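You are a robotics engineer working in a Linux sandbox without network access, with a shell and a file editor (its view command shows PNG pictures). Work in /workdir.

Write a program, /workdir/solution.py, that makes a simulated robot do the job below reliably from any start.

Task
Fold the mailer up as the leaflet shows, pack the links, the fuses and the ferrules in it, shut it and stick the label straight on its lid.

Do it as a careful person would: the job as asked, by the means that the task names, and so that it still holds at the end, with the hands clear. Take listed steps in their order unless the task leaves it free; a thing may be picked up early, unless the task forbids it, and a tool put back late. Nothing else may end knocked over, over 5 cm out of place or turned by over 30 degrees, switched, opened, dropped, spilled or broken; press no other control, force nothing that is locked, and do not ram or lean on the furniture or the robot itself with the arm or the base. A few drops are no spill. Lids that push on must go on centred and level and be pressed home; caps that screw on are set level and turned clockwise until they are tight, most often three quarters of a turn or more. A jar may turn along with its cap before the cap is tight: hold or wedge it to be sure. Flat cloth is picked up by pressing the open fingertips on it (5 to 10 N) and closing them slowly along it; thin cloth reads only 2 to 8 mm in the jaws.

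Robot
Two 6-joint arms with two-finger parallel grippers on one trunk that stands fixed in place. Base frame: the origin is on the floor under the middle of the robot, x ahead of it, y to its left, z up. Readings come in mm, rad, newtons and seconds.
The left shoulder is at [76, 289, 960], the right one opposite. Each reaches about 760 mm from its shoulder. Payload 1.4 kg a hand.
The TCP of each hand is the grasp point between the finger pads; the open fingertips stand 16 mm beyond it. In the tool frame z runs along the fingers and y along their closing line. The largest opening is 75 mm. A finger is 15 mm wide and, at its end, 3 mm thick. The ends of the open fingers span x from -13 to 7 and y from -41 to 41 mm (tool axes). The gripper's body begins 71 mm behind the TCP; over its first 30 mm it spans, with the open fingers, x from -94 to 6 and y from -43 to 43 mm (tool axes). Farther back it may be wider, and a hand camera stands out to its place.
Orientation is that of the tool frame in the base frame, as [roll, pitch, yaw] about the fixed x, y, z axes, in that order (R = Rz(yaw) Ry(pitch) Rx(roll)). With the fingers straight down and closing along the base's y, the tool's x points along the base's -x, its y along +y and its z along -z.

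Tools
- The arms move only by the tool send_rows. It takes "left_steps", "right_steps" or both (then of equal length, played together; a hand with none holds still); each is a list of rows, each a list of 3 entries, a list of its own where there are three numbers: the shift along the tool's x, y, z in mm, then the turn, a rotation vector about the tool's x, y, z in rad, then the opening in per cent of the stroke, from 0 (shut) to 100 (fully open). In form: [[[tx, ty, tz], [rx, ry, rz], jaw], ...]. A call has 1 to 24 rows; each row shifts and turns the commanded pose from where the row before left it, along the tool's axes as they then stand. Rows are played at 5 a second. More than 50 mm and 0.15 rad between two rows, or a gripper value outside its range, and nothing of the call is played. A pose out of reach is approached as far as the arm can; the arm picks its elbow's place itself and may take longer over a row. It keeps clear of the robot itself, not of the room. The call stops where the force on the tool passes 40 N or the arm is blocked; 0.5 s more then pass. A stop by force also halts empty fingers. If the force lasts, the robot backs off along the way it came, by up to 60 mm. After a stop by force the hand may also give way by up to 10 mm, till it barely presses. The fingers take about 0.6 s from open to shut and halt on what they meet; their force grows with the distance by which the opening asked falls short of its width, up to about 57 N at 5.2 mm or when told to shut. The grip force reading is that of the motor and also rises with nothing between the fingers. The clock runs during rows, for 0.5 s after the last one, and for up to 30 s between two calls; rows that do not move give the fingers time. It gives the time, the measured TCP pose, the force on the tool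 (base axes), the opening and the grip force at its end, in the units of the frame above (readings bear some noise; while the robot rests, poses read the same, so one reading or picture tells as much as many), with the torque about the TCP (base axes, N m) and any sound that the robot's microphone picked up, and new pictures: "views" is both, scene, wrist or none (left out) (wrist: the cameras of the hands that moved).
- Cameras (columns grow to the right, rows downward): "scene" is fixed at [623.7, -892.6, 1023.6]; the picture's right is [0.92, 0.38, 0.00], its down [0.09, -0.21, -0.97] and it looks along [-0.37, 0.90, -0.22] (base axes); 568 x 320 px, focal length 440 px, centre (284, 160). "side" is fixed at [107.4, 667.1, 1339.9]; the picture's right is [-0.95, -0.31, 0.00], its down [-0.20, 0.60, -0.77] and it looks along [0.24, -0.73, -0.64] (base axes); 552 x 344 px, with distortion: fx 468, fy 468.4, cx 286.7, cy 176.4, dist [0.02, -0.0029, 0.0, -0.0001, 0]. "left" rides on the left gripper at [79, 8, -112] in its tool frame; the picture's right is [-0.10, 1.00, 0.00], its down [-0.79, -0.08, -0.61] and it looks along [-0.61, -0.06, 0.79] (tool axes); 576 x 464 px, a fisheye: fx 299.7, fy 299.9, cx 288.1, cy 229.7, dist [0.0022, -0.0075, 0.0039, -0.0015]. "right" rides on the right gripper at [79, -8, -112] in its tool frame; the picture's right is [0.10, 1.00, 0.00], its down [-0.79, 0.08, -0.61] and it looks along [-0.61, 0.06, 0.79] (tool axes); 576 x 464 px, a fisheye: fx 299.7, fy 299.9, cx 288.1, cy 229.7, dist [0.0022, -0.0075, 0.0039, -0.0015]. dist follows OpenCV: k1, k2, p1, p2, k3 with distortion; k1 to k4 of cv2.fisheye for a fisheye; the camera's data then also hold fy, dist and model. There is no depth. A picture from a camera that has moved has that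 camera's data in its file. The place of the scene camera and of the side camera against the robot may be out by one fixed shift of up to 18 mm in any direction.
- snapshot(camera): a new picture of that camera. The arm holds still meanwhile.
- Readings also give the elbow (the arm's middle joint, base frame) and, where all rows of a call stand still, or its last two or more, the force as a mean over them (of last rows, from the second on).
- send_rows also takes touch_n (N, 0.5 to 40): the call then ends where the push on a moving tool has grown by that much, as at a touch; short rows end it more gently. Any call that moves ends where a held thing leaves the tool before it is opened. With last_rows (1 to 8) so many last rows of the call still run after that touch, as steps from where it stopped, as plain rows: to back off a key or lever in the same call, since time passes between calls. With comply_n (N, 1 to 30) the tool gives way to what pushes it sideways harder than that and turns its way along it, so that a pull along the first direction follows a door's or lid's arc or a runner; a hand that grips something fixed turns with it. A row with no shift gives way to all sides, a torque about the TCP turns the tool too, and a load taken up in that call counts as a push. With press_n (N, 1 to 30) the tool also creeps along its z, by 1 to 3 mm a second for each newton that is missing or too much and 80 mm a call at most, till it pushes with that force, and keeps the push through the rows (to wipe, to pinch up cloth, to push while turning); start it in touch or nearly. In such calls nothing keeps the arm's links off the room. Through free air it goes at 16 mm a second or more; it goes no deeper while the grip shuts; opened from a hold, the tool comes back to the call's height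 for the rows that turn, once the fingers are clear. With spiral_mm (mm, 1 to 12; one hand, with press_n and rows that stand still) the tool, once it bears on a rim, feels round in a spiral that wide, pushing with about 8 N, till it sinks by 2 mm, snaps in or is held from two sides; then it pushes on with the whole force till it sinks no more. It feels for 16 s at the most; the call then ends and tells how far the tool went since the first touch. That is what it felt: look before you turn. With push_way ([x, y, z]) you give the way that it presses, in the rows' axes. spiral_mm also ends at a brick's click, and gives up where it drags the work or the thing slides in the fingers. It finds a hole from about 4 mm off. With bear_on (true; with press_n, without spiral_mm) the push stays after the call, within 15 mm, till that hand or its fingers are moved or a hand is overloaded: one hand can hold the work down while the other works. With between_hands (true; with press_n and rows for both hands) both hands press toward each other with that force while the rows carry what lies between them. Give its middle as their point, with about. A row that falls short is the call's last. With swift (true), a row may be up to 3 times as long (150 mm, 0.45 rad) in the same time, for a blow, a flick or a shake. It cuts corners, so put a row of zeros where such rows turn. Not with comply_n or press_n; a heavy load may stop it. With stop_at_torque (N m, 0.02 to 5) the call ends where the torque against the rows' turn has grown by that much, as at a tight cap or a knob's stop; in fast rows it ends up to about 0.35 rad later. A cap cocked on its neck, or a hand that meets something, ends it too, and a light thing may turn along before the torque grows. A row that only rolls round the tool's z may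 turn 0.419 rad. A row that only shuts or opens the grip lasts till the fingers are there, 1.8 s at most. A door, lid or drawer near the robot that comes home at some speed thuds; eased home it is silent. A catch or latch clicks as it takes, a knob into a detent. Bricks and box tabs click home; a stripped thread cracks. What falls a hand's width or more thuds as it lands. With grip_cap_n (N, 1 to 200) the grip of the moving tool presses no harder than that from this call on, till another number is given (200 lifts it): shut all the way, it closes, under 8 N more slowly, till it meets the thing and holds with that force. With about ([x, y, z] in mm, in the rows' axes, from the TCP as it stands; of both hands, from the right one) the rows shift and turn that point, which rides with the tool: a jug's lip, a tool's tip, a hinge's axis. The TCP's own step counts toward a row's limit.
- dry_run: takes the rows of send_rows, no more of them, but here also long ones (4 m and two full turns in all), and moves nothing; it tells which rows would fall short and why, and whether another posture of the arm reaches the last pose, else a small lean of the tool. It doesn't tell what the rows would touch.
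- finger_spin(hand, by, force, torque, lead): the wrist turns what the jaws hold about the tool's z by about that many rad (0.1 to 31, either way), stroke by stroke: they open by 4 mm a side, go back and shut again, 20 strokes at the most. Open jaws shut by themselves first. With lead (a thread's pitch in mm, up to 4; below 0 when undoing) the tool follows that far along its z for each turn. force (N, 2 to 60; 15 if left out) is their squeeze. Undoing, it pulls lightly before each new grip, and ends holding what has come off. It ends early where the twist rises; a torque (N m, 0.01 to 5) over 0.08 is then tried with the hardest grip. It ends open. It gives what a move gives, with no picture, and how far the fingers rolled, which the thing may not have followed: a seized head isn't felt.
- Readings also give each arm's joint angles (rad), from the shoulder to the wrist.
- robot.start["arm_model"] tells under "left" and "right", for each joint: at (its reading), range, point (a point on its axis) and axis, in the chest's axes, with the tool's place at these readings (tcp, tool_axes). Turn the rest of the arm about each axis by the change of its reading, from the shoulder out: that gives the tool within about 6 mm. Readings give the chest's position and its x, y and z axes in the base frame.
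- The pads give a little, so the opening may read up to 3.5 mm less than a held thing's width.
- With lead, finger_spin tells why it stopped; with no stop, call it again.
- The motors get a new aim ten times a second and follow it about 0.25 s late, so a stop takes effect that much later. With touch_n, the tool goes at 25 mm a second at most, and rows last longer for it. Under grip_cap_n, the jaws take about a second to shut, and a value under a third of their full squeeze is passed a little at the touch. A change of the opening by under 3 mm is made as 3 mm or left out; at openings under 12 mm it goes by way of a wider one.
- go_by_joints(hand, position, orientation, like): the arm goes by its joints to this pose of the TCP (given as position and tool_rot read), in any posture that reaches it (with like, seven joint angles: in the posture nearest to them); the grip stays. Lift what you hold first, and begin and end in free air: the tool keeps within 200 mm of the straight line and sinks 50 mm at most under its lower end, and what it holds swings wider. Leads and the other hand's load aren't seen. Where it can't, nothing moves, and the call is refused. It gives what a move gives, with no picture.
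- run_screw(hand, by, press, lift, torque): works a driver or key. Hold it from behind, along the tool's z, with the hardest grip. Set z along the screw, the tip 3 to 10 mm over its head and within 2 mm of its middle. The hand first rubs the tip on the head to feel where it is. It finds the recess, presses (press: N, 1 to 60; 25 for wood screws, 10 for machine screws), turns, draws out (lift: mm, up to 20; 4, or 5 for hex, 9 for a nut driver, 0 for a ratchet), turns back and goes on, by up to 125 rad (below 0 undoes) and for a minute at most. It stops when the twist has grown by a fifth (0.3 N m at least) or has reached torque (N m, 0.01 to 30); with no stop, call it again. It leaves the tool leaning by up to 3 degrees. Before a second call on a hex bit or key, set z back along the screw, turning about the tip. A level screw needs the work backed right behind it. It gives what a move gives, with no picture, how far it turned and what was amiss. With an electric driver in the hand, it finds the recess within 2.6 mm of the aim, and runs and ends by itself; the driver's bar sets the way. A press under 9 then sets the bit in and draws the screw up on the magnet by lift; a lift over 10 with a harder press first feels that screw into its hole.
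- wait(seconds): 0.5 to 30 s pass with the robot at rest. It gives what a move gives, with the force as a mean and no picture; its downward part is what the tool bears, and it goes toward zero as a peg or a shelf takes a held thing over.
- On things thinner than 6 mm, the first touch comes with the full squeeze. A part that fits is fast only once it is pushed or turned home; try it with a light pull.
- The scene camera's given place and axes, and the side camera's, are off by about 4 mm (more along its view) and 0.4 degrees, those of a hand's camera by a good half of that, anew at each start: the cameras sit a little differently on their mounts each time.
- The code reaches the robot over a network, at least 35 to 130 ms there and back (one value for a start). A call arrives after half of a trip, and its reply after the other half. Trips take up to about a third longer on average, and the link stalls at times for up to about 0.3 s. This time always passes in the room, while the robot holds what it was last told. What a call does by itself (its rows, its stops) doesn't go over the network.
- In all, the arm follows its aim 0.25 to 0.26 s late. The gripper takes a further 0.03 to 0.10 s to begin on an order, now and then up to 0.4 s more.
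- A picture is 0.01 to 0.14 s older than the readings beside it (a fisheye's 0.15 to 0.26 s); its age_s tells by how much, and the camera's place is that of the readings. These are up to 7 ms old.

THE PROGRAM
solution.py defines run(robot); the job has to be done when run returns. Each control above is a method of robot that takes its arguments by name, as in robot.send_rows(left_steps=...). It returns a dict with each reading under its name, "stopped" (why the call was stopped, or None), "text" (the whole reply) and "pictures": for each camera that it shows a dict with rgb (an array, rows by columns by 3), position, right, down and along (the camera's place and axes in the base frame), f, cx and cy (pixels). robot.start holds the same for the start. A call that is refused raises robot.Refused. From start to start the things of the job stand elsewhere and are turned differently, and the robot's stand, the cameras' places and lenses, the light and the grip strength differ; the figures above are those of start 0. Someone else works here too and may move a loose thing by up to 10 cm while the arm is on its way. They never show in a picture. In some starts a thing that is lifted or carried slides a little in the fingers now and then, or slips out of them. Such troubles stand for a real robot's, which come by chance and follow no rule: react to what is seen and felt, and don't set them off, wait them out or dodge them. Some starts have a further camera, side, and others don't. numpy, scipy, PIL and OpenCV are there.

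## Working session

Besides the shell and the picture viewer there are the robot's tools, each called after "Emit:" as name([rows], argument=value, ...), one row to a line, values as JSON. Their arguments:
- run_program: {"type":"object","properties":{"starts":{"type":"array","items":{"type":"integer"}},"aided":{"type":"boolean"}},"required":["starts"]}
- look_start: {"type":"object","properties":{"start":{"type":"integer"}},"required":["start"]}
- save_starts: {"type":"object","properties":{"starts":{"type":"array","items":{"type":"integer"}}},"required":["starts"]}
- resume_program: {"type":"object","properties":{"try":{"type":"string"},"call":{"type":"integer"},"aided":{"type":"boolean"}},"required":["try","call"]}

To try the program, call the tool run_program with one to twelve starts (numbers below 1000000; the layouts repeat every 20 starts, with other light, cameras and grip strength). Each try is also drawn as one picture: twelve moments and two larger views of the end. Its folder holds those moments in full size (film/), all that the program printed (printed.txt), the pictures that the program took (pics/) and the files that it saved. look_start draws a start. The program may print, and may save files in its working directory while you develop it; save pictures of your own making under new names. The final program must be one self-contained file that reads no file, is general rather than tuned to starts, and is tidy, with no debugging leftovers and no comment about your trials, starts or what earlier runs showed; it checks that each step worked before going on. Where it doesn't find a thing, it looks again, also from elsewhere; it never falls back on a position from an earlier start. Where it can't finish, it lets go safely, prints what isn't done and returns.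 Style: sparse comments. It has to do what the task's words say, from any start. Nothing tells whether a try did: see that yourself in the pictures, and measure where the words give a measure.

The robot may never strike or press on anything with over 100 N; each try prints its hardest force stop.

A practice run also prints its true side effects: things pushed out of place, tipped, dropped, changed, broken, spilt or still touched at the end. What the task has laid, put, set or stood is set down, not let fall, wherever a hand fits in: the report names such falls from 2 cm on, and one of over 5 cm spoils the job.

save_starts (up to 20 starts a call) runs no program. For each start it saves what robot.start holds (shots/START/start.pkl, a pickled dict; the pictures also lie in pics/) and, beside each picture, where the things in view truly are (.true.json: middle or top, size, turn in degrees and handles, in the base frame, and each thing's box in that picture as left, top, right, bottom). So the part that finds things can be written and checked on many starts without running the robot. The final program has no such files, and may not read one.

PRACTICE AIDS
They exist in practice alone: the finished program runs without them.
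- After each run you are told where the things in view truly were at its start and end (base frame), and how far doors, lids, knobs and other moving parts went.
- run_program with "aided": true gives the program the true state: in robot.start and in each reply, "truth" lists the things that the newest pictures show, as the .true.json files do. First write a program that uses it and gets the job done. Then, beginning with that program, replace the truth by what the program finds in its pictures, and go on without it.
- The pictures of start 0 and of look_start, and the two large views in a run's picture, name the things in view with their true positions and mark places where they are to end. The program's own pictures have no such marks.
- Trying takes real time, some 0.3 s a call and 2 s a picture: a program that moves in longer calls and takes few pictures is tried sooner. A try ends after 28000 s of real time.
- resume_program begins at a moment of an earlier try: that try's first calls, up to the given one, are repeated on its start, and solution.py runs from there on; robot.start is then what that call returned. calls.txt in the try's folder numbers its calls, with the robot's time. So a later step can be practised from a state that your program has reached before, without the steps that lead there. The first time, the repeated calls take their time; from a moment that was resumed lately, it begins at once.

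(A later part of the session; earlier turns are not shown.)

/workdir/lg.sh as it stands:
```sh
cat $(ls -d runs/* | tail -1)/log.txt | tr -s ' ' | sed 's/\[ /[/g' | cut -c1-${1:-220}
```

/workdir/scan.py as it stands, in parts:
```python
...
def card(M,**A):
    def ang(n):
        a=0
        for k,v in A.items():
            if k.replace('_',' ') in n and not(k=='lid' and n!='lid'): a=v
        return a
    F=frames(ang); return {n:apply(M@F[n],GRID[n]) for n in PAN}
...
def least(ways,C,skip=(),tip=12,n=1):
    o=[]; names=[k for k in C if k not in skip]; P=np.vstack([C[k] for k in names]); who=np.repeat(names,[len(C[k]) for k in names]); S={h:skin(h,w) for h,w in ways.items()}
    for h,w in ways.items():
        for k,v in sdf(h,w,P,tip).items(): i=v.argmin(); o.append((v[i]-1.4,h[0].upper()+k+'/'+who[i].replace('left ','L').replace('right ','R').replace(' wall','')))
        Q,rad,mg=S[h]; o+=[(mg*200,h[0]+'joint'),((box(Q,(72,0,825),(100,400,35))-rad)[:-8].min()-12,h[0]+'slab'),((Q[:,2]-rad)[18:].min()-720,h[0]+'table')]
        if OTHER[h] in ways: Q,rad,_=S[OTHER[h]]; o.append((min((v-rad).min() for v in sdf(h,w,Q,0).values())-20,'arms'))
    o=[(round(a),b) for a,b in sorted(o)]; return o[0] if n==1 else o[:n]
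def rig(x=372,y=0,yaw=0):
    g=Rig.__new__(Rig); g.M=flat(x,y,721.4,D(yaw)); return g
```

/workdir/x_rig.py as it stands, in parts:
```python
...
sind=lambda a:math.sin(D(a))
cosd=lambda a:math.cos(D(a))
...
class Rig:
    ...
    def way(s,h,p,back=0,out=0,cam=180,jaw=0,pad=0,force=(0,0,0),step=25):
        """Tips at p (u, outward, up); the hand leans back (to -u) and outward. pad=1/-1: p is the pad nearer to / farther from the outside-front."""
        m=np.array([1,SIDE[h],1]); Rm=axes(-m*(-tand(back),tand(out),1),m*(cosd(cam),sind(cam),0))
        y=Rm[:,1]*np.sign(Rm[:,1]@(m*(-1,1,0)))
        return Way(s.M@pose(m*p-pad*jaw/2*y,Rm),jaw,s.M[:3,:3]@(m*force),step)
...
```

```bash
cd /workdir && ./lg.sh 170 | grep -v "^[0-9]* [lr] e\|held"
```

```text
7 pinned l e[-1 1 -2] F[-3 11 5] r e[-4 0 1] F[-2 -3 22] [0 1] 3 
8 creased l e[0 1 -1] F[2 3 2] [0 1] 3 Lback_ear=53 
9 let l e[1 -1 -1] F[1 -1 -1] r e[-4 -3 1] F[0 0 20] [0 1] 3 Lback_ear=24 
13 under l e[0 1 -1] F[-2 1 1] [1 2] 3 Lback_ear=24 
14 pinch l e[0 5 -4] F[-1 0 1] [1 2] 3 Lback_ear=46 
15 58 l e[5 1 0] F[2 0 2] [1 2] 3 back=64 Lback_ear=46 
17 rest l e[-2 1 0] F[3 -1 -2] [1 2] 3 back=28 Lback_ear=28 
18 behind l e[0 2 1] F[-4 1 3] [0 0] 3 back=28 
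19 88 l e[0 2 3] F[5 1 -2] [0 0] 3 back=86 lid=8 
20 rest l e[-1 2 0] F[-3 0 2] [0 0] 3 back=37 
23 100 l e[0 -2 4] F[3 1 0] [0 0] 2 1 back=98 Lback_ear=28 lid=8 
24 140 l e[2 1 0] F[3 2 3] [0 0] 2 back=136 lid=11 
26 off l e[-3 2 -1] F[-2 -1 0] [0 0] 3 Lback_ear=6 
29 down l e[-1 4 -2] F[0 1 6] r e[0 -2 0] F[1 -1 9] [0 0] 3 Lback_ear=6 
30 drag l e[0 5 -3] F[-2 0 6] r e[-4 -2 0] F[1 0 8] [39 -5] -1 Lback_ear=6 
31 drag l e[-5 4 -3] F[0 0 5] r e[-6 -3 0] F[-1 0 7] [4 0] 0 Lback_ear=6 
37 pinned l e[5 7 0] F[-10 4 4] r e[-10 -5 -4] F[2 0 27] [5 0] -1 back=77 
38 creased l e[23 0 0] F[2 -4 -2] [11 0] -3 back=76 
39 let l e[2 2 0] F[1 1 -2] r e[-7 -4 -3] F[-3 0 27] [11 0] -3 back=76 
42 up l e[17 -2 8] F[-3 2 1] [4 1] -4 back=76 
43 140 l e[10 4 -3] F[-2 2 2] [4 1] -4 back=76 Lback_ear=6 
45 off l e[0 1 -1] F[0 0 -2] [4 1] -4 back=76 
48 ear l e[10 -4 7] F[-4 4 2] [0 0] -4 back=69 Lback_ear=150 
50 off l e[0 0 3] F[3 0 -2] [0 0] -4 Lback_ear=90 
```

```bash
cd /workdir; python3 - <<'E'
from scan import *
import itertools
g=rig(); C=card(g.M,back_wall=82); C={k:v for k,v in C.items() if k in('back wall','lid','tuck flap','left lid wing','right lid wing','right back ear')}
res=[]
for vp,off,u,b,o,(c,j) in itertools.product((-60,-20,30,62),(0,20,40),(-10,10,30),(-10,0,12,25),(35,45,55),((90,0),(90,50),(120,0),(150,0),(180,0))):
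    if j and b: continue
    if not j and off: continue
    k=least({L:g.way(L,(-128,vp,0),1,0,90),R:g.way(R,(u,off-vp,0),b,o,c,j)},C,n=3); k=[x for x in k if x[1]!='lslab'][0]
    res.append((k,vp,off,u,b,o,c,j))
for x in sorted(res,reverse=True)[:12]: print(x)
E
```

```text
((8, 'arms'), -60, 20, -10, 0, 35, 90, 50)
((7, 'Rpalm/Rback ear'), -60, 0, 10, 0, 45, 90, 0)
((5, 'arms'), -60, 40, -10, 0, 35, 90, 50)
((4, 'arms'), -60, 40, -10, 0, 45, 90, 50)
((4, 'Rmotor/tuck flap'), -60, 0, 30, 12, 35, 90, 0)
((4, 'Rmotor/tuck flap'), -60, 0, -10, 0, 35, 90, 50)
((4, 'Rmotor/tuck flap'), -60, 0, -10, 0, 35, 90, 0)
((4, 'Rfinger/Rlid wing'), -60, 40, 10, 0, 45, 90, 50)
((3, 'Rfinger/Rlid wing'), -60, 40, 10, 0, 35, 90, 50)
((2, 'arms'), -20, 40, -10, 0, 35, 90, 50)
((1, 'arms'), 62, 0, -10, 0, 35, 90, 50)
((1, 'arms'), 62, 0, -10, 0, 35, 90, 0)
```

```bash
cd /workdir && cat >> steps.py <<'E'
def side_way(g,h,o,t,i,r=42,lean=30,back=25,jaw=0,push=0,u=0,n=1.4,**k):
    "the inner fingertip on the inner wall, r from its crease, at these three crease angles"
    e=lambda a:np.array([0,cosd(a),sind(a)]); a=o+t+i
    p=np.array([u,83.1,0])+71.1*e(o)+6.9*e(o+t)+r*e(a)-n*e(a+90)
    return g.way(h,p,back,lean,180,jaw,-1,force=e(a+90)*push,**k)
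E
python3 - <<'E'
from scan import *
import itertools
g=rig(); res=[]
keys=[((45,5,25),35,0),((90,5,25),30,0),((90,45,20),25,30),((90,75,15),20,52),((90,90,40),12,42),((90,90,90),0,9)]
CS=[card(g.M,back_wall=84,front_wall=84,ear=85,left_outer=a[0],left_wall_top=a[1],left_inner=a[2]) for a,_,_ in keys]
for back in (15,25,35,42):
    print(back,[least({L:side_way(g,L,*a,lean=l,back=back,jaw=j)},C,['left inner wall','left wall top','left outer wall','left front ear','left back ear']) for (a,l,j),C in zip(keys,CS)])
for u,v,b,o,c in itertools.product((-15,0,15),(10,25,40),(0,15,28,40),(15,25,35),(90,135,180)):
    H=g.way(R,(u,v,0),b,o,c); k=least({R:H},CS[3],['base','right outer wall'])
    if k[0]<4: continue
    k2=min(least({L:side_way(g,L,*a,lean=l,back=32,jaw=j),R:H},{'base':C['base'][:1]-500}) for (a,l,j),C in list(zip(keys,CS))[2:])
    res.append((min(k[0]*2,k2[0]),k,k2,u,v,b,o,c))
for x in sorted(res,reverse=True)[:8]: print(x)
E
```

```text
15 [(52, 'Lfinger/Llid wing'), (16, 'Lpalm/tuck flap'), (-3, 'Lfinger/tuck flap'), (-6, 'Lfinger/Llid wing'), (-7, 'Lmotor/tuck flap'), (-11, 'Lmotor/tuck flap')]
25 [(53, 'lslab'), (31, 'Lpalm/tuck flap'), (12, 'Lfinger/tuck flap'), (11, 'Lfinger/tuck flap'), (9, 'Lfinger/Llid wing'), (10, 'Lfinger/Llid wing')]
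35 [(33, 'lslab'), (41, 'lslab'), (29, 'lslab'), (28, 'lslab'), (25, 'Lfinger/front'), (17, 'Lfinger/front')]
42 [(24, 'lslab'), (26, 'lslab'), (21, 'lslab'), (20, 'lslab'), (19, 'Lfinger/front'), (9, 'Lfinger/front')]
(-13, (5, 'Rpalm/Rfront ear'), (-13, 'arms'), 15, 10, 15, 35, 90)
(-24, (7, 'Rfinger/Linner'), (-24, 'arms'), 15, 25, 15, 25, 90)
(-32, (6, 'Rpalm/front'), (-32, 'arms'), 0, 10, 28, 15, 180)
```

```bash
cd /workdir && ls && wc -l *.py src/*.py
```

```text
build.py
calib1.pkl
calib1.py
calib2.py
calib3.py
coll.py
coll2.py
d.py
e1.py
e2.py
fing.py
flatfit.py
geo.py
layouts.py
lg.sh
log.txt
mont.py
pics
rep.py
runs
scan.py
shots
solution.py
src
st
start0
steps.py
steps_old.py
steps_v2.py
t.py
v
x_calib.py
x_rig.py
    9 build.py
   13 calib1.py
   30 calib2.py
   35 calib3.py
   46 coll.py
   14 coll2.py
   35 d.py
   22 e1.py
   15 e2.py
   13 fing.py
   59 flatfit.py
   25 geo.py
   22 layouts.py
   16 mont.py
  130 rep.py
   45 scan.py
  308 solution.py
  104 steps.py
   83 steps_old.py
   31 steps_v2.py
    8 t.py
   39 x_calib.py
   76 x_rig.py
  128 src/a_math.py
 1306 total
```

```bash
cd /workdir && cat src/a_math.py x_rig.py build.py
```

```text
import math

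import cv2
import numpy as np
from scipy.ndimage import map_coordinates
from scipy.spatial.transform import Rotation

HANDS = ('left', 'right')
UP = np.array([0.0, 0.0, 1.0])
TIP = 16.0


# ---------------------------------------------------------------- geometry

def unit(v):
    v = np.asarray(v, float)
    return v / np.linalg.norm(v)


def rot(v):
    return cv2.Rodrigues(np.asarray(v, float))[0]


def rotvec(R):
    return Rotation.from_matrix(R).as_rotvec()


def pose(p=(0, 0, 0), R=None):
    T = np.eye(4)
    T[:3, 3] = p
    if R is not None:
        T[:3, :3] = R
    return T


def inv(T):
    return pose(-T[:3, :3].T @ T[:3, 3], T[:3, :3].T)


def apply(T, P):
    return np.asarray(P, float) @ T[:3, :3].T + T[:3, 3]


def screw(point, axis, angle):
    R = rot(np.asarray(axis, float) * angle)
    return pose(point - R @ point, R)


def twist(x):
    return pose(x[:3], rot(x[3:6]))


def gap(A, B):
    return np.r_[B[:3, 3] - A[:3, 3], rotvec(B[:3, :3] @ A[:3, :3].T)]


def blend(A, B, s):
    d = gap(A, B) * s
    return pose(A[:3, 3] + d[:3], rot(d[3:]) @ A[:3, :3])


def axes(z, x):
    z = unit(z)
    x = unit(x - z * np.dot(x, z))
    return np.c_[x, np.cross(z, x), z]


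def flat(x, y, z, yaw):
    return pose((x, y, z), rot(UP * yaw))


def yaw_of(T):
    return math.atan2(T[1, 0], T[0, 0])


def wrap(a):
    return (a + math.pi) % (2 * math.pi) - math.pi


# -------------------------------------------------------------- kinematics

SIDE = {'left': 1, 'right': -1}
JOINT_AT = np.array([[60, 0, 919.1], [80, 0, 960], [80, 0, 1224], [325, 0, 1284], [399, 0, 1323.5], [434.3, 0, 1284]])
JOINT_ZERO = np.array([0, 0, math.pi / 2, 0, math.pi / 2, 0])
JOINT_LOW = np.array([-2.583, -1.535, 0.035, -1.535, 0.035, -2.059])
JOINT_HIGH = np.array([3.019, 2.059, 3.054, 1.535, 3.106, 2.059])
TOOL_ZERO = pose((565.3, 0, 1240), axes((1, 0, 0), (0, 0, -1)))
UPPER, FORE, FORE_TILT = 264.0, math.hypot(245, 60), math.atan2(60, 245)


def chain(hand, q):
    """The tool's pose, and each joint's point and axis, at joint angles q."""
    s = SIDE[hand]
    ways = np.array([[0, 0, -s], [0, 1, 0], [0, 1, 0], [0, 1, 0], [0, 0, s], [-s, 0, 0]], float)
    T = pose((0, 300 * s, 0))
    points, turned = [], []
    for at, way, angle in zip(JOINT_AT, ways, q - JOINT_ZERO):
        points.append(apply(T, at))
        turned.append(T[:3, :3] @ way)
        T = T @ screw(at, way, angle)
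    return T @ TOOL_ZERO, np.array(points), np.array(turned)


def forward(hand, q):
    return chain(hand, q)[0]


def inverse(hand, T):
    """Elbow-up joint angles for a tool pose, and their least margin to a limit (negative: out of reach)."""
    s = SIDE[hand]
    w = apply(T, (-44, 0, -166.3)) - (60, 300 * s, 960)
    heading = math.atan2(w[1], w[0])
    R = rot(-UP * heading) @ T[:3, :3]
    z = R[:, 2]
    pitch = math.atan2(-z[2], z[0])
    pitch += 2 * math.pi * (pitch < -2)
    swing = math.asin(np.clip(z[1], -1, 1))
    x = rot(-UP * swing) @ rot((0, -pitch, 0)) @ R[:, 0]
    roll = math.atan2(x[1], -x[2])
    r = math.hypot(w[0], w[1]) - 20 - 74 * math.cos(pitch)
    h = w[2] + 74 * math.sin(pitch)
    c = (r * r + h * h - UPPER ** 2 - FORE ** 2) / (2 * UPPER * FORE)
    bend = math.acos(np.clip(c, -1, 1))
    lean = math.atan2(r, h) - math.atan2(FORE * math.sin(bend), UPPER + FORE * math.cos(bend))
    elbow = bend + FORE_TILT
    q = np.array([-s * heading, lean, elbow, pitch - lean - elbow + math.pi / 2, math.pi / 2 + s * swing, -s * roll])
    margin = min((q - JOINT_LOW).min(), (JOINT_HIGH - q).min(), (0.97 - c) * 2)
    return q, margin

import pickle, time
from collections import namedtuple
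np.set_printoptions(precision=1,suppress=True,linewidth=170)
CAL={(5, 'left'): [-0.0316, 0.0394, -0.0487, 0.0764, -0.0246, 0.0254], (5, 'right'): [-0.0056, -0.0014, 0.015, -0.0087, 0.0009, 0.0071], (16, 'left'): [0.0022, 0.0198, -0.0296, 0.0491, 0.0488, -0.0018], (16, 'right'): [-0.0058, -0.0256, 0.0434, -0.0517, -0.0282, -0.0335],(0,'left'):[0]*6,(0,'right'):[0]*6}
FRICTION=np.array([3,12,7,5,7,5.5])*1e-3
KP=np.array([80,80,80,10,10,10.])
LOG=open('log.txt','w')
def log(*a): print(*a,file=LOG,flush=True)
def rd(r,h): return pose(r[h+'_position'],Rotation.from_euler('xyz',r[h+'_tool_rot']).as_matrix())
D=math.radians
sind=lambda a:math.sin(D(a))
cosd=lambda a:math.cos(D(a))
tand=lambda a:math.tan(D(a))
L,R=HANDS
OTHER={L:R,R:L}
END=pose((0,0,TIP))
Way=namedtuple('Way','T jaw force step')
class Rig:
    def __init__(s,robot,start,state=None):
        s.robot=robot; s.off={h:np.array(CAL[start,h]) for h in HANDS}; s.r=robot.start
        s.cmd={h:rd(s.r,h) for h in HANDS}; s.ff={h:np.zeros(6) for h in HANDS}
        s.aim={h:Way(s.tip(h),75.,np.zeros(3),20) for h in HANDS}; s.n=0; s.states={}; s.things={}; s.err=np.eye(4); s.M=None
        if state: s.__dict__.update(pickle.loads(state)); s.aim={h:Way(*s.aim[h]) for h in HANDS}
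        s.note()
        if s.M is None: s.look()
    def note(s):
        for t in s.r.get('truth',[]): s.things[t['name']]=t
        s.states[s.n]=s.state()
        if not hasattr(type(s.robot),'shot'): pickle.dump(s.states,open('states.pkl','wb'))
    def state(s): return pickle.dumps({**{k:getattr(s,k) for k in ('cmd','ff','n','things','M')},'aim':{h:tuple(s.aim[h]) for h in HANDS}})
    def look(s): m=s.things['mailer']; s.M=flat(*m['centre'][:2],721.4,D(m['yaw']+90))@s.err
    def angle(s,n): return s.things['mailer '+n]['now']
    def q(s,h): return inverse(h,rd(s.r,h))[0]
    def tip(s,h): return forward(h,s.q(h)+s.off[h])@END
    def way(s,h,p,back=0,out=0,cam=180,jaw=0,pad=0,force=(0,0,0),step=25):
        """Tips at p (u, outward, up); the hand leans back (to -u) and outward. pad=1/-1: p is the pad nearer to / farther from the outside-front."""
        m=np.array([1,SIDE[h],1]); Rm=axes(-m*(-tand(back),tand(out),1),m*(cosd(cam),sind(cam),0))
        y=Rm[:,1]*np.sign(Rm[:,1]@(m*(-1,1,0)))
        return Way(s.M@pose(m*p-pad*jaw/2*y,Rm),jaw,s.M[:3,:3]@(m*force),step)
    def expand(s,h,ways):
        out=[]; A=s.aim[h]
        for B in ways:
            d=gap(A.T,B.T); n=int(max(np.linalg.norm(d[:3])/(B.step or 10),np.linalg.norm(d[3:])/.105,abs(B.jaw-A.jaw)/20,np.linalg.norm(B.force-A.force)/3))+1
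            out+=[Way(blend(A.T,B.T,t),A.jaw+(B.jaw-A.jaw)*t,A.force+(B.force-A.force)*t,B.step) for t in np.arange(1,n+1)/n]; A=B
        return out
    def go(s,paths,tag='',**kw):
        paths={h:s.expand(h,P) for h,P in paths.items()}; n=max(len(p) for p in paths.values()); rows={}
        for h,P in paths.items():
            rows[h]=[]; last=inverse(h,s.aim[h].T@inv(END))[0]
            for w in P+[P[-1]]*(n-len(P)):
                q,m=inverse(h,w.T@inv(END))
                if m<0: log('LIMIT',h,tag,q.round(2).tolist(),round(m,2))
                s.ff[h]=np.clip(s.ff[h]+4*(q-last),-FRICTION,FRICTION); last=q
                _,PP,AA=chain(h,q); dq=np.cross(AA,w.T[:3,3]-PP)@w.force/1000/KP
                C=forward(h,q-s.off[h]+s.ff[h]+dq); E=inv(s.cmd[h])@C
                assert np.linalg.norm(E[:3,3])<50 and np.linalg.norm(rotvec(E[:3,:3]))<.15,(h,tag,E)
                rows[h].append([list(E[:3,3]),list(rotvec(E[:3,:3])),w.jaw/.75]); s.cmd[h]=C
            s.aim[h]=P[-1]
        txt=''
        for i in range(0,n,24):
            s.r=s.robot.send_rows(**{h+'_steps':rows[h][i:i+24] for h in paths},**{k:v for k,v in kw.items() if k!='views' or i+24>=n}); s.n+=1
            txt+=' '.join(l for l in s.r['text'].split('\n') if not l.startswith(('left_','right_','left joints','right joints','clock','chest')))
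            if s.r['stopped'] or 'out of reach' in s.r['text']:
                s.note(); s.report(paths,tag,txt); raise SystemExit('short')
        s.note(); s.report(paths,tag,txt)
        if tag and hasattr(type(s.robot),'shot'): s.robot.shot(tag)
    def report(s,hands,tag,extra=''):
        if getattr(s,'quiet',0) and not extra.strip(): return
        Mi=inv(s.M); txt=f'{s.n} {tag}'; m=s.things['mailer']
        for h in hands: txt+=f" {h[0]} e{np.int_((Mi[:3,:3]@gap(s.aim[h].T,s.tip(h))[:3]).round())} F{np.int_(np.round(s.r[h+'_force']))}"
        log(txt,s.r['stopped'] or '',np.int_(apply(Mi,m['centre'])[:2].round()),round(m['yaw']+90),m['tilt'] or '',' '.join(t['name'][7:].replace('left ','L').replace('right ','R').replace(' wall','').replace(' ','_')+f"={t['now']:.0f}" for t in sorted(s.r.get('truth',[]),key=lambda t:t['name']) if 'now' in t and abs(t['now'])>2),extra)
    def wait(s,t): s.r={**s.r,**s.robot.wait(seconds=t)}; s.n+=1; s.note()
    def snap(s,cam):
        s.r={**s.r,**s.robot.snapshot(camera=cam)}; s.n+=1; s.note(); s.report([],'snap '+cam)
    def local(s,h): return apply(inv(s.M),s.tip(h)[:3,3])*(1,SIDE[h],1)
import sys, pickle, numpy as np
# build.py start "code" [run call]
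src=open('src/a_math.py').read()+open('x_rig.py').read()+open('steps.py').read()
st=None
if len(sys.argv)>3:
    st=pickle.load(open(f'runs/{sys.argv[3]}/states.pkl','rb'))[int(sys.argv[4])]; d=pickle.loads(st)
    if 'jaw' in d:
        E=np.eye(4);E[2,3]=16; d['aim']={h:(d['aim'][h]@E,d['jaw'][h],d['force'][h],0) for h in d['aim']}; del d['jaw'],d['force']; st=pickle.dumps(d)
open('solution.py','w').write(src+f'\nSTATE={st!r}\ndef run(robot):\n    g=Rig(robot,{sys.argv[1]},STATE)\n    '+sys.argv[2].replace('\n','\n    ')+'\n')
```

```bash
cd /workdir && cat steps.py d.py scan.py
```

```text
def hold(g,h,u,v,back=0,out=40,cam=90,jaw=0,press=20,top=110,also={}):
    w=lambda z,**k: g.way(h,(u,v,z),back,out,cam,jaw,**k)
    g.go({h:[w(top),w(12),w(1,step=4),w(2,force=(0,0,-press))],**also},'held')
def release(g,h,up=110):
    A=g.aim[h]; g.go({h:[A._replace(force=A.force*0,step=5),A._replace(T=pose((0,0,up))@A.T,force=A.force*0,step=20)]})
def flap(g,h,hinge,way,**base):
    e=np.array([*way,0.]); o=np.array([*hinge,0.])
    def at(a,r,n=0,push=0,load=0,s=0,**k):
        rad=e*cosd(a)+UP*sind(a); tan=UP*cosd(a)-e*sind(a)
        return g.way(h,o+rad*r+tan*n+s*np.array([abs(e[1]),abs(e[0]),0]),force=tan*push-rad*load,**{**base,**k})
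    return at
def pin(g,h,hinge,way,length,to=60,P=9,follow=.5,fast=7,**k):
    o=OTHER[h]; H=g.aim[o]; at=flap(g,h,hinge,way,**k); key='out' if way[1] else 'back'; r=length+2
    g.go({h:[at(0,r+7,30),at(0,r+7,5,step=10),at(0,r+7,-1.4,step=2.5),at(0,r+7,-1.4,-4)]})
    g.go({h:[at(0,r+1,-1.4,-4,3,step=2)]+[at(0,r,-1.4,-4,P*f) for f in (.6,.8,1)],o:[H]*4+[H._replace(force=H.force+g.M[:3,:2]@(np.array(way)*(1,SIDE[h]))*3)]},'pinned')
    arc=lambda a,p,**kk: at(a,r,-1.4,1.5,p,**{key:k.get(key,0)+follow*max(a-8,0)},**kk)
    g.go({h:[at(0,r,-1.4,0,P),arc(10,P,step=fast*.7)]+[arc(a,p,step=fast) for a,p in zip(np.linspace(10,to,4)[1:],(P,P*.8,P*.6))]},'creased',views='wrist')
    g.go({h:[arc(to,0),at(to,length+25,10,step=10,**{key:k.get(key,0)+follow*(to-8)})],o:[H]},'let',views='wrist')
def turned(g,W,point,axis,a,**k):
    return W._replace(T=g.M@screw(np.array(point,float),np.array(axis,float),D(a))@inv(g.M)@W.T,**k)
def handle(g,h=L):
    o=OTHER[h]; k=dict(back=0,out=2)
    g.go({h:[g.way(h,(84,137,90),**k)],o:[g.way(o,(88,30,110),10,40,150)]})
    hold(g,o,88,30,10,40,150)
    pin(g,h,(84,79.9),(0,1),47,to=50,**k)
def handle2(g,h=L):
    o=OTHER[h]; release(g,o,60); hold(g,o,-12,52,0,42,90,60,press=28,top=60)
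    at=flap(g,h,(92,79.9),(0,1),out=45,back=-24,step=8,jaw=40,pad=1)
    g.go({h:[at(0,62,45),at(0,60,4),at(0,44,3,step=5)]},'under',views='wrist')
    g.go({h:[at(a,r,-1.4,1.5) for a,r in ((14,41),(30,37),(45,32),(45,26))]+[at(45,26,-1.4,jaw=3)]+[at(45,26,0,jaw=0)]*3},'pinch',views='wrist',grip_cap_n=35)
def back_wall(g,h=L):
    o=OTHER[h]; W=g.aim[h]
    lift=lambda a,W=W,f=1: turned(g,W,(51.5,0,0),(0,-1,0),a,step=12,force=g.M[:3,:3]@np.array([-sind(a),0,cosd(a)])*f)
    g.go({h:[lift(a) for a in (15,30,45,63)]},'58',views='wrist'); g.wait(3)
    g.go({h:[lift(40),lift(24,f=0),lift(24,f=0)._replace(jaw=30),lift(24,W._replace(T=W.T@pose((0,0,-45)),jaw=30),0)]},'rest',views='wrist')
def back_wall2(g,h=L):
    o=OTHER[h]
    at=flap(g,h,(51.5,0),(1,0),step=15); arc=lambda a,r,out,f=0,v=48: at(a,r,-4,f,s=v,out=out,back=np.interp(a,(35,80),(30,0)))
    g.go({h:[arc(28,130,55,v=185),arc(12,175,62,v=150),arc(7,192,64,v=80),arc(7,192,64)]},'behind',views='wrist')
    g.go({h:[arc(a,r,64,1) for a,r in ((20,190),(35,186),(50,182),(65,178),(80,170),(88,150))]},'88',views='wrist')
    g.go({h:[arc(a,r,64) for a,r in ((75,150),(60,165),(45,180),(30,186))]},'rest',views='wrist')
    release(g,o,40); hold(g,o,0,176,0,45,90,70,top=40)
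    g.go({h:[arc(a,r,out,f) for a,r,out,f in ((45,182,64,0),(60,170,64,.5),(80,150,60,1),(100,130,50,1.5))]},'100',views='wrist')
    g.go({h:[arc(a,r,45,f) for a,r,f in ((120,120,1.5),(139,115,1.8))]},'140',views='wrist')
    g.wait(25)
    g.go({h:[arc(a,125,60) for a in (120,100,80,62)]+[arc(60,125,60,v=160)]},'off',views='both')
def side_hold(g,h,press=28,top=60,**k): hold(g,h,-8,145,0,40,90,60,press,top,**k)
def drag(g,x,y,yaw,u=20,v=180,out=15,press=7):
    goal=flat(x,y,721.4,D(yaw)); w=lambda h,z,**k: g.way(h,(u,v,z),0,out,180,**k)
    g.go({h:[w(h,90)] for h in HANDS}); g.go({h:[w(h,12),w(h,1,step=4),w(h,1.4,force=(0,0,-press))] for h in HANDS},'down')
    for i in range(3):
        d=gap(g.M,goal)
        if np.linalg.norm(d[:2])<6 and abs(d[5])<D(2): break
        P={}
        for h in HANDS:
            W=g.aim[h]; T=goal@inv(g.M)@W.T; m=T[:3,3]-W.T[:3,3]; F=W.force+m/max(np.linalg.norm(m),8)*press*.5
            P[h]=(W,T,F,np.linalg.norm(m))
        n=max(p[3] for p in P.values())/9
        g.go({h:[W._replace(force=F),W._replace(T=T,force=F,step=m/n),W._replace(T=T)] for h,(W,T,F,m) in P.items()},'drag',views='wrist')
        g.look()
    g.go({h:[g.aim[h]._replace(force=np.zeros(3)),w(h,60)] for h in HANDS})
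def edge_lift(g,h,hinge,way,length,a0,angles,lean,F,P=6,deep=15,more=lambda a:{},**k):
    "the finger's face takes the raised edge and carries it round; lean(a) in degrees, away from the hinge"
    o=OTHER[h]; at=flap(g,h,hinge,way,**k); key='out' if way[1] else 'back'; d=min(length*sind(a0),deep); half=2+.156*d
    def on(a,push=F,load=None,away=0,**kk):
        l=lean(a); w=a+l; psi=w-9
        r,n=(length-d*sind(w)+half*cosd(w),-1.4-d*cosd(w)-half*sind(w)) if psi<90 else (length-d,-4)
        return at(a,r+away,n,push,P*np.clip(1-psi/60,0,1) if load is None else load,**{key:l},**more(a),**kk)
    W=on(a0,0,0,10); low=d<deep
    g.go({h:[W._replace(T=pose((0,0,30+d))@W.T),W._replace(T=pose((0,0,5))@W.T,step=10),W._replace(step=2.5)]})
    g.go({h:[on(a0,-2*low,0,10),on(a0,-2*low,2,1,step=2.5),on(a0,-2*low)]+[on(a,step=7) for a in [a0+1]+angles]},'up',views='wrist')
    return on
def front_wall(g,h=L):
    o=OTHER[h]; k=dict(back=1,cam=90)
    g.go({h:[g.way(h,(-120,150,130),**k),g.way(h,(-131,-45,100),**k)]}); side_hold(g,o)
    pin(g,h,(-51.5,-45),(-1,0),71,to=45,P=11,follow=.35,**k)
def front_wall2(g,h=L):
    a0=g.angle('front wall')
    edge_lift(g,h,(-51.5,-32),(-1,0),71,a0,[a for a in (20,35,50,70,90) if a>a0+8],lambda a:np.interp(a,(10,50),(2,12)),2.5,cam=90,more=lambda a:dict(out=np.interp(a,(15,50),(0,22))))
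    at=flap(g,h,(-51.5,-25),(-1,0),cam=90,step=10,back=8,out=25)
    g.go({h:[at(a,57,-4,f) for a,f in ((100,2.7),(118,2.8),(140,3.4))]},'140',views='wrist')
    g.wait(25)
    g.go({h:[at(a,57,-4) for a in (120,100,80,62)]+[at(60,57,-4)._replace(T=pose((0,0,70))@at(60,57,-4).T)]},'off',views='wrist')
def ear(g,h,w,secs=12):
    a=g.angle('front wall' if w<0 else 'back wall')+3; e_=np.array([w*cosd(a),0,sind(a)]); m=np.array([-w*sind(a),0,cosd(a)]); V=np.array([0,1.,0])
    def at(e,r=36,s=17,f=0,lift=0,step=9):
        rad=V*cosd(e)+m*sind(e); tan=m*cosd(e)-V*sind(e)
        back,out,cam=[np.interp(e,(0,40,75,105,140),x) for x in (((10,38,36,20,20),(42,42,38,25,14),(180,180,95,90,90)) if w>0 else ((15,12,10,5,0),(32,34,36,38,38),[90]*5))]
        return g.way(h,np.array([51.5*w,79.9,lift])+e_*s+rad*r-tan*5,back,out,cam,force=tan*f,step=step)
    g.go({h:[at(-15,75,lift=70,step=25),at(-12,68,lift=10,step=20),at(-14,54,step=12),at(-8,40)]})
    g.go({h:[at(e,f=1.8) for e in (0,20,40,58,75,100,120)]+[at(140,s=13,f=2.2)]},'ear',views='wrist')
    g.wait(secs)
    g.go({h:[at(e,s=13) for e in (120,100,75)]+[at(75,36,s=13)._replace(T=pose(g.M[:3,:3]@(0,SIDE[h]*v,z))@at(75,36,s=13).T,step=20) for v,z in ((25,5),(60,70))]},'off',views='wrist')
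def ears(g,h):
    ear(g,h,1); g.look(); ear(g,h,-1); g.look()
def first_half(g):
    handle(g); g.look(); handle2(g); back_wall(g); g.look(); back_wall2(g); release(g,R,40); g.look()
    drag(g,372,10,0); g.look(); front_wall(g); g.look(); front_wall2(g); g.look()
    ears(g,L); release(g,R,60); side_hold(g,L,20); ears(g,R)
def side_way(g,h,o,t,i,r=42,lean=30,back=25,jaw=0,push=0,u=0,n=1.4,**k):
    "the inner fingertip on the inner wall, r from its crease, at these three crease angles"
    e=lambda a:np.array([0,cosd(a),sind(a)]); a=o+t+i
    p=np.array([u,83.1,0])+71.1*e(o)+6.9*e(o+t)+r*e(a)-n*e(a+90)
    return g.way(h,p,back,lean,180,jaw,-1,force=e(a+90)*push,**k)
import sys,os
from rep import *
exec(open('x_rig.py').read()+open('steps.py').read())
def begin(name=None,**k):
    r=Robot(**k)
    if name:
        st,gs=pickle.load(open(f'st/{name}.pkl','rb')); r.__dict__.update(st); r.start=r.reply(); return r,Rig(r,0,gs)
    return r,Rig(r,0)
def keep(name,r,g): os.makedirs('st',exist_ok=True); pickle.dump((r.save(),g.state()),open(f'st/{name}.pkl','wb'))
def cheat(r,name,a):
    i=r.names.index(name); r.c[i]=(a-.7)/1.115; r.j[i]=a+9; r.d.qpos[r.ja[i]]=D(a); r.tick(100)
def place(r,g,x,y,yaw=0,**ang):
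    d=r.d; d.qpos[:3]=np.array([x,y,721.4])/1000; d.qpos[3:7]=[cosd(yaw/2),0,0,sind(yaw/2)]; d.qvel[:]=0; g.M=flat(x,y,721.4,D(yaw))
    for n,a in ang.items():
        for i,m in enumerate(r.names):
            if n.replace('_',' ') in m and not(n=='lid' and m!='lid'): r.c[i]=(a-.7)/1.115*(a>0); r.j[i]=a; d.qpos[r.ja[i]]=D(a); r.peak[i]=max(a/.6+11,0)*(a>0)
def clear(r,ways,lim=30,draw=None):
    "least distances: arms, slab, card vs non-tip parts, table; joint margin"
    m,d=r.m,r.d; mg=9
    for h,w in ways.items():
        q,k=inverse(h,w.T@inv(END)); mg=min(mg,k); a=m.joint(h+'0').qposadr[0]; d.qpos[a:a+8]=np.r_[q-JOINT_ZERO,w.jaw/2000,w.jaw/2000]
    mujoco.mj_kinematics(m,d); G={h:[i for i in range(m.ngeom) if m.geom(i).name.startswith(h+' ') and m.geom(i).name.split()[1][:4] in('fore','moto','palm','neck','came','fing','stal')] for h in ways}
    nm=lambda i:m.geom(i).name.replace('left ','L').replace('right ','R').replace('finger','f').replace(' wall','')
    def least(A,B):
        k,a,b=min((mujoco.mj_geomDistance(m,d,a,b,.06,None)*1000 or 99,a,b) for a in A for b in B); return f'{nm(a)}/{nm(b)} {k:.0f}; ' if k<lim else ''
    t=least(*G.values()) if len(G)>1 else ''
    for h in G:
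        B=[i for i in G[h] if 'finger0' not in m.geom(i).name]; t+=least([i for i in G[h] if 'fore' not in m.geom(i).name],[r.slabg])+least(B,range(1,18))+least([i for i in B if 'finger1' not in m.geom(i).name],[0])
    if draw: r.shot(draw)
    return t+(f'JOINT {mg:.2f}' if mg<.12 else '')
if __name__=='__main__':
    try: exec(sys.argv[1])
    finally:
        print(open('log.txt').read().replace('base/Rf0+','').replace('base/Rf0-','').replace('base/Lf0+','').replace('base/Lf0-','').replace('[ ]','').replace('  ',' '))
        if r.frames: r.sheet()
from d import *
FP=np.array([(0,2,-3.5),(16,4.5,-13),(30,7,-22),(50,15,-38),(68,23,-62),(76,23.5,-94),(87,23.5,-94)])
def _grid(P,st=5):
    P=np.array(P,float); G=np.stack(np.meshgrid(np.arange(P[:,0].min(),P[:,0].max(),st),np.arange(P[:,1].min(),P[:,1].max(),st)),-1).reshape(-1,2)
    G=G[[cv2.pointPolygonTest(np.float32(P),tuple(map(float,p)),False)>0 for p in G]]
    Ed=np.vstack([np.linspace(a,b,int(np.linalg.norm(a-b)/2)+2) for a,b in zip(P,np.roll(P,1,0))]); G=np.vstack([G.reshape(-1,2),Ed]); return np.c_[G,np.zeros(len(G))]
GRID={n:_grid(PAN[n][4]) for n in PAN}
def frames(ang):
    F={'base':np.eye(4)}
    for n,(par,at,ax,_,_) in PAN.items():
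        if par: F[n]=F[par]@screw(np.array([*at,0.]),np.array([*ax,0.]),D(ang(n)))
    return F
def card(M,**A):
    def ang(n):
        a=0
        for k,v in A.items():
            if k.replace('_',' ') in n and not(k=='lid' and n!='lid'): a=v
        return a
    F=frames(ang); return {n:apply(M@F[n],GRID[n]) for n in PAN}
def seg(P,a,b): t=np.clip((P-a)@(b-a)/((b-a)@(b-a)),0,1); return np.linalg.norm(P-a-t[:,None]*(b-a),axis=1)
def box(P,c,h): q=abs(P-c)-h; return np.linalg.norm(np.maximum(q,0),axis=1)+np.minimum(q.max(1),0)
def cyl(P,a,b,r):
    e=unit(b-a); t=(P-a)@e; q=np.c_[np.linalg.norm(P-a-t[:,None]*e,axis=1)-r,abs(t-np.linalg.norm(b-a)/2)-np.linalg.norm(b-a)/2]; return np.linalg.norm(np.maximum(q,0),axis=1)+np.minimum(q.max(1),0)
def links(h,T):
    q,mg=inverse(h,T); A=pose((0,300*SIDE[h],0)); ways=np.array([[0,0,-SIDE[h]],[0,1,0],[0,1,0],[0,1,0]],float); out=[]
    for at,w,a in zip(JOINT_AT,ways,q-JOINT_ZERO): A=A@screw(at,w,a); out.append(A)
    return apply(out[2],[(140,0,1284),(325,0,1284)]),apply(out[3],[(399,0,1320),(399,0,1380)]),apply(out[3],[(325,0,1284),(399,0,1330)]),mg
def sdf(h,w,P,tip=12):
    T=w.T@inv(END); Q=apply(inv(T),P); d=16-Q[:,2]; y=abs(Q[:,1])-w.jaw/2; fo,mo,li,mg=links(h,T); A=np.array
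    q=np.c_[np.maximum(tip-d,d-87),np.maximum(Q[:,0]-6,(np.interp(d,FP[:,0],FP[:,2])-Q[:,0])*.75),np.maximum(-y,(y-np.interp(d,FP[:,0],FP[:,1]))*.95)]
    return {'finger':np.linalg.norm(np.maximum(q,0),axis=1)+np.minimum(q.max(1),0),'palm':box(Q,(-44,0,-82),(50,42,11)),'neck':cyl(Q,A([-44,0,-90.]),A([-44,0,-190.]),29),'camera':np.minimum(box(Q,(84,8*SIDE[h],-118),(12,12,12)),seg(Q,A([-20,0,-118.]),A([79,8*SIDE[h],-118.]))-4),'motor':np.minimum(cyl(P,*mo,30),seg(P,*li)-28),'fore':seg(P,*fo)-30}
def skin(h,w):
    T=w.T@inv(END); fo,mo,li,mg=links(h,T); j=w.jaw/2
    P=[(x,s*(j+t),16-d) for d,t,x0 in FP for x in (x0,(x0+6)/2,6) for s in (1,-1)]+[(x,y,z) for x in (-94,-44,6) for y in (-42,0,42) for z in (-71,-93)]+[(84+a,8*SIDE[h]+b,-118+c) for a in (-12,12) for b in (-12,12) for c in (-12,12)]
    B=np.vstack([apply(T,[(-44,0,z) for z in range(-110,-171,-20)]),np.linspace(mo[0],mo[0]+(mo[1]-mo[0])*.7,3),np.linspace(*li,3)]); F=np.linspace(*fo,8)
    return np.vstack([apply(T,P),B,F]),np.r_[np.zeros(len(P)),np.full(len(B)+len(F),30)],mg
def least(ways,C,skip=(),tip=12,n=1):
    o=[]; names=[k for k in C if k not in skip]; P=np.vstack([C[k] for k in names]); who=np.repeat(names,[len(C[k]) for k in names]); S={h:skin(h,w) for h,w in ways.items()}
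    for h,w in ways.items():
        for k,v in sdf(h,w,P,tip).items(): i=v.argmin(); o.append((v[i]-1.4,h[0].upper()+k+'/'+who[i].replace('left ','L').replace('right ','R').replace(' wall','')))
        Q,rad,mg=S[h]; o+=[(mg*200,h[0]+'joint'),((box(Q,(72,0,825),(100,400,35))-rad)[:-8].min()-12,h[0]+'slab'),((Q[:,2]-rad)[18:].min()-720,h[0]+'table')]
        if OTHER[h] in ways: Q,rad,_=S[OTHER[h]]; o.append((min((v-rad).min() for v in sdf(h,w,Q,0).values())-20,'arms'))
    o=[(round(a),b) for a,b in sorted(o)]; return o[0] if n==1 else o[:n]
def rig(x=372,y=0,yaw=0):
    g=Rig.__new__(Rig); g.M=flat(x,y,721.4,D(yaw)); return g
```

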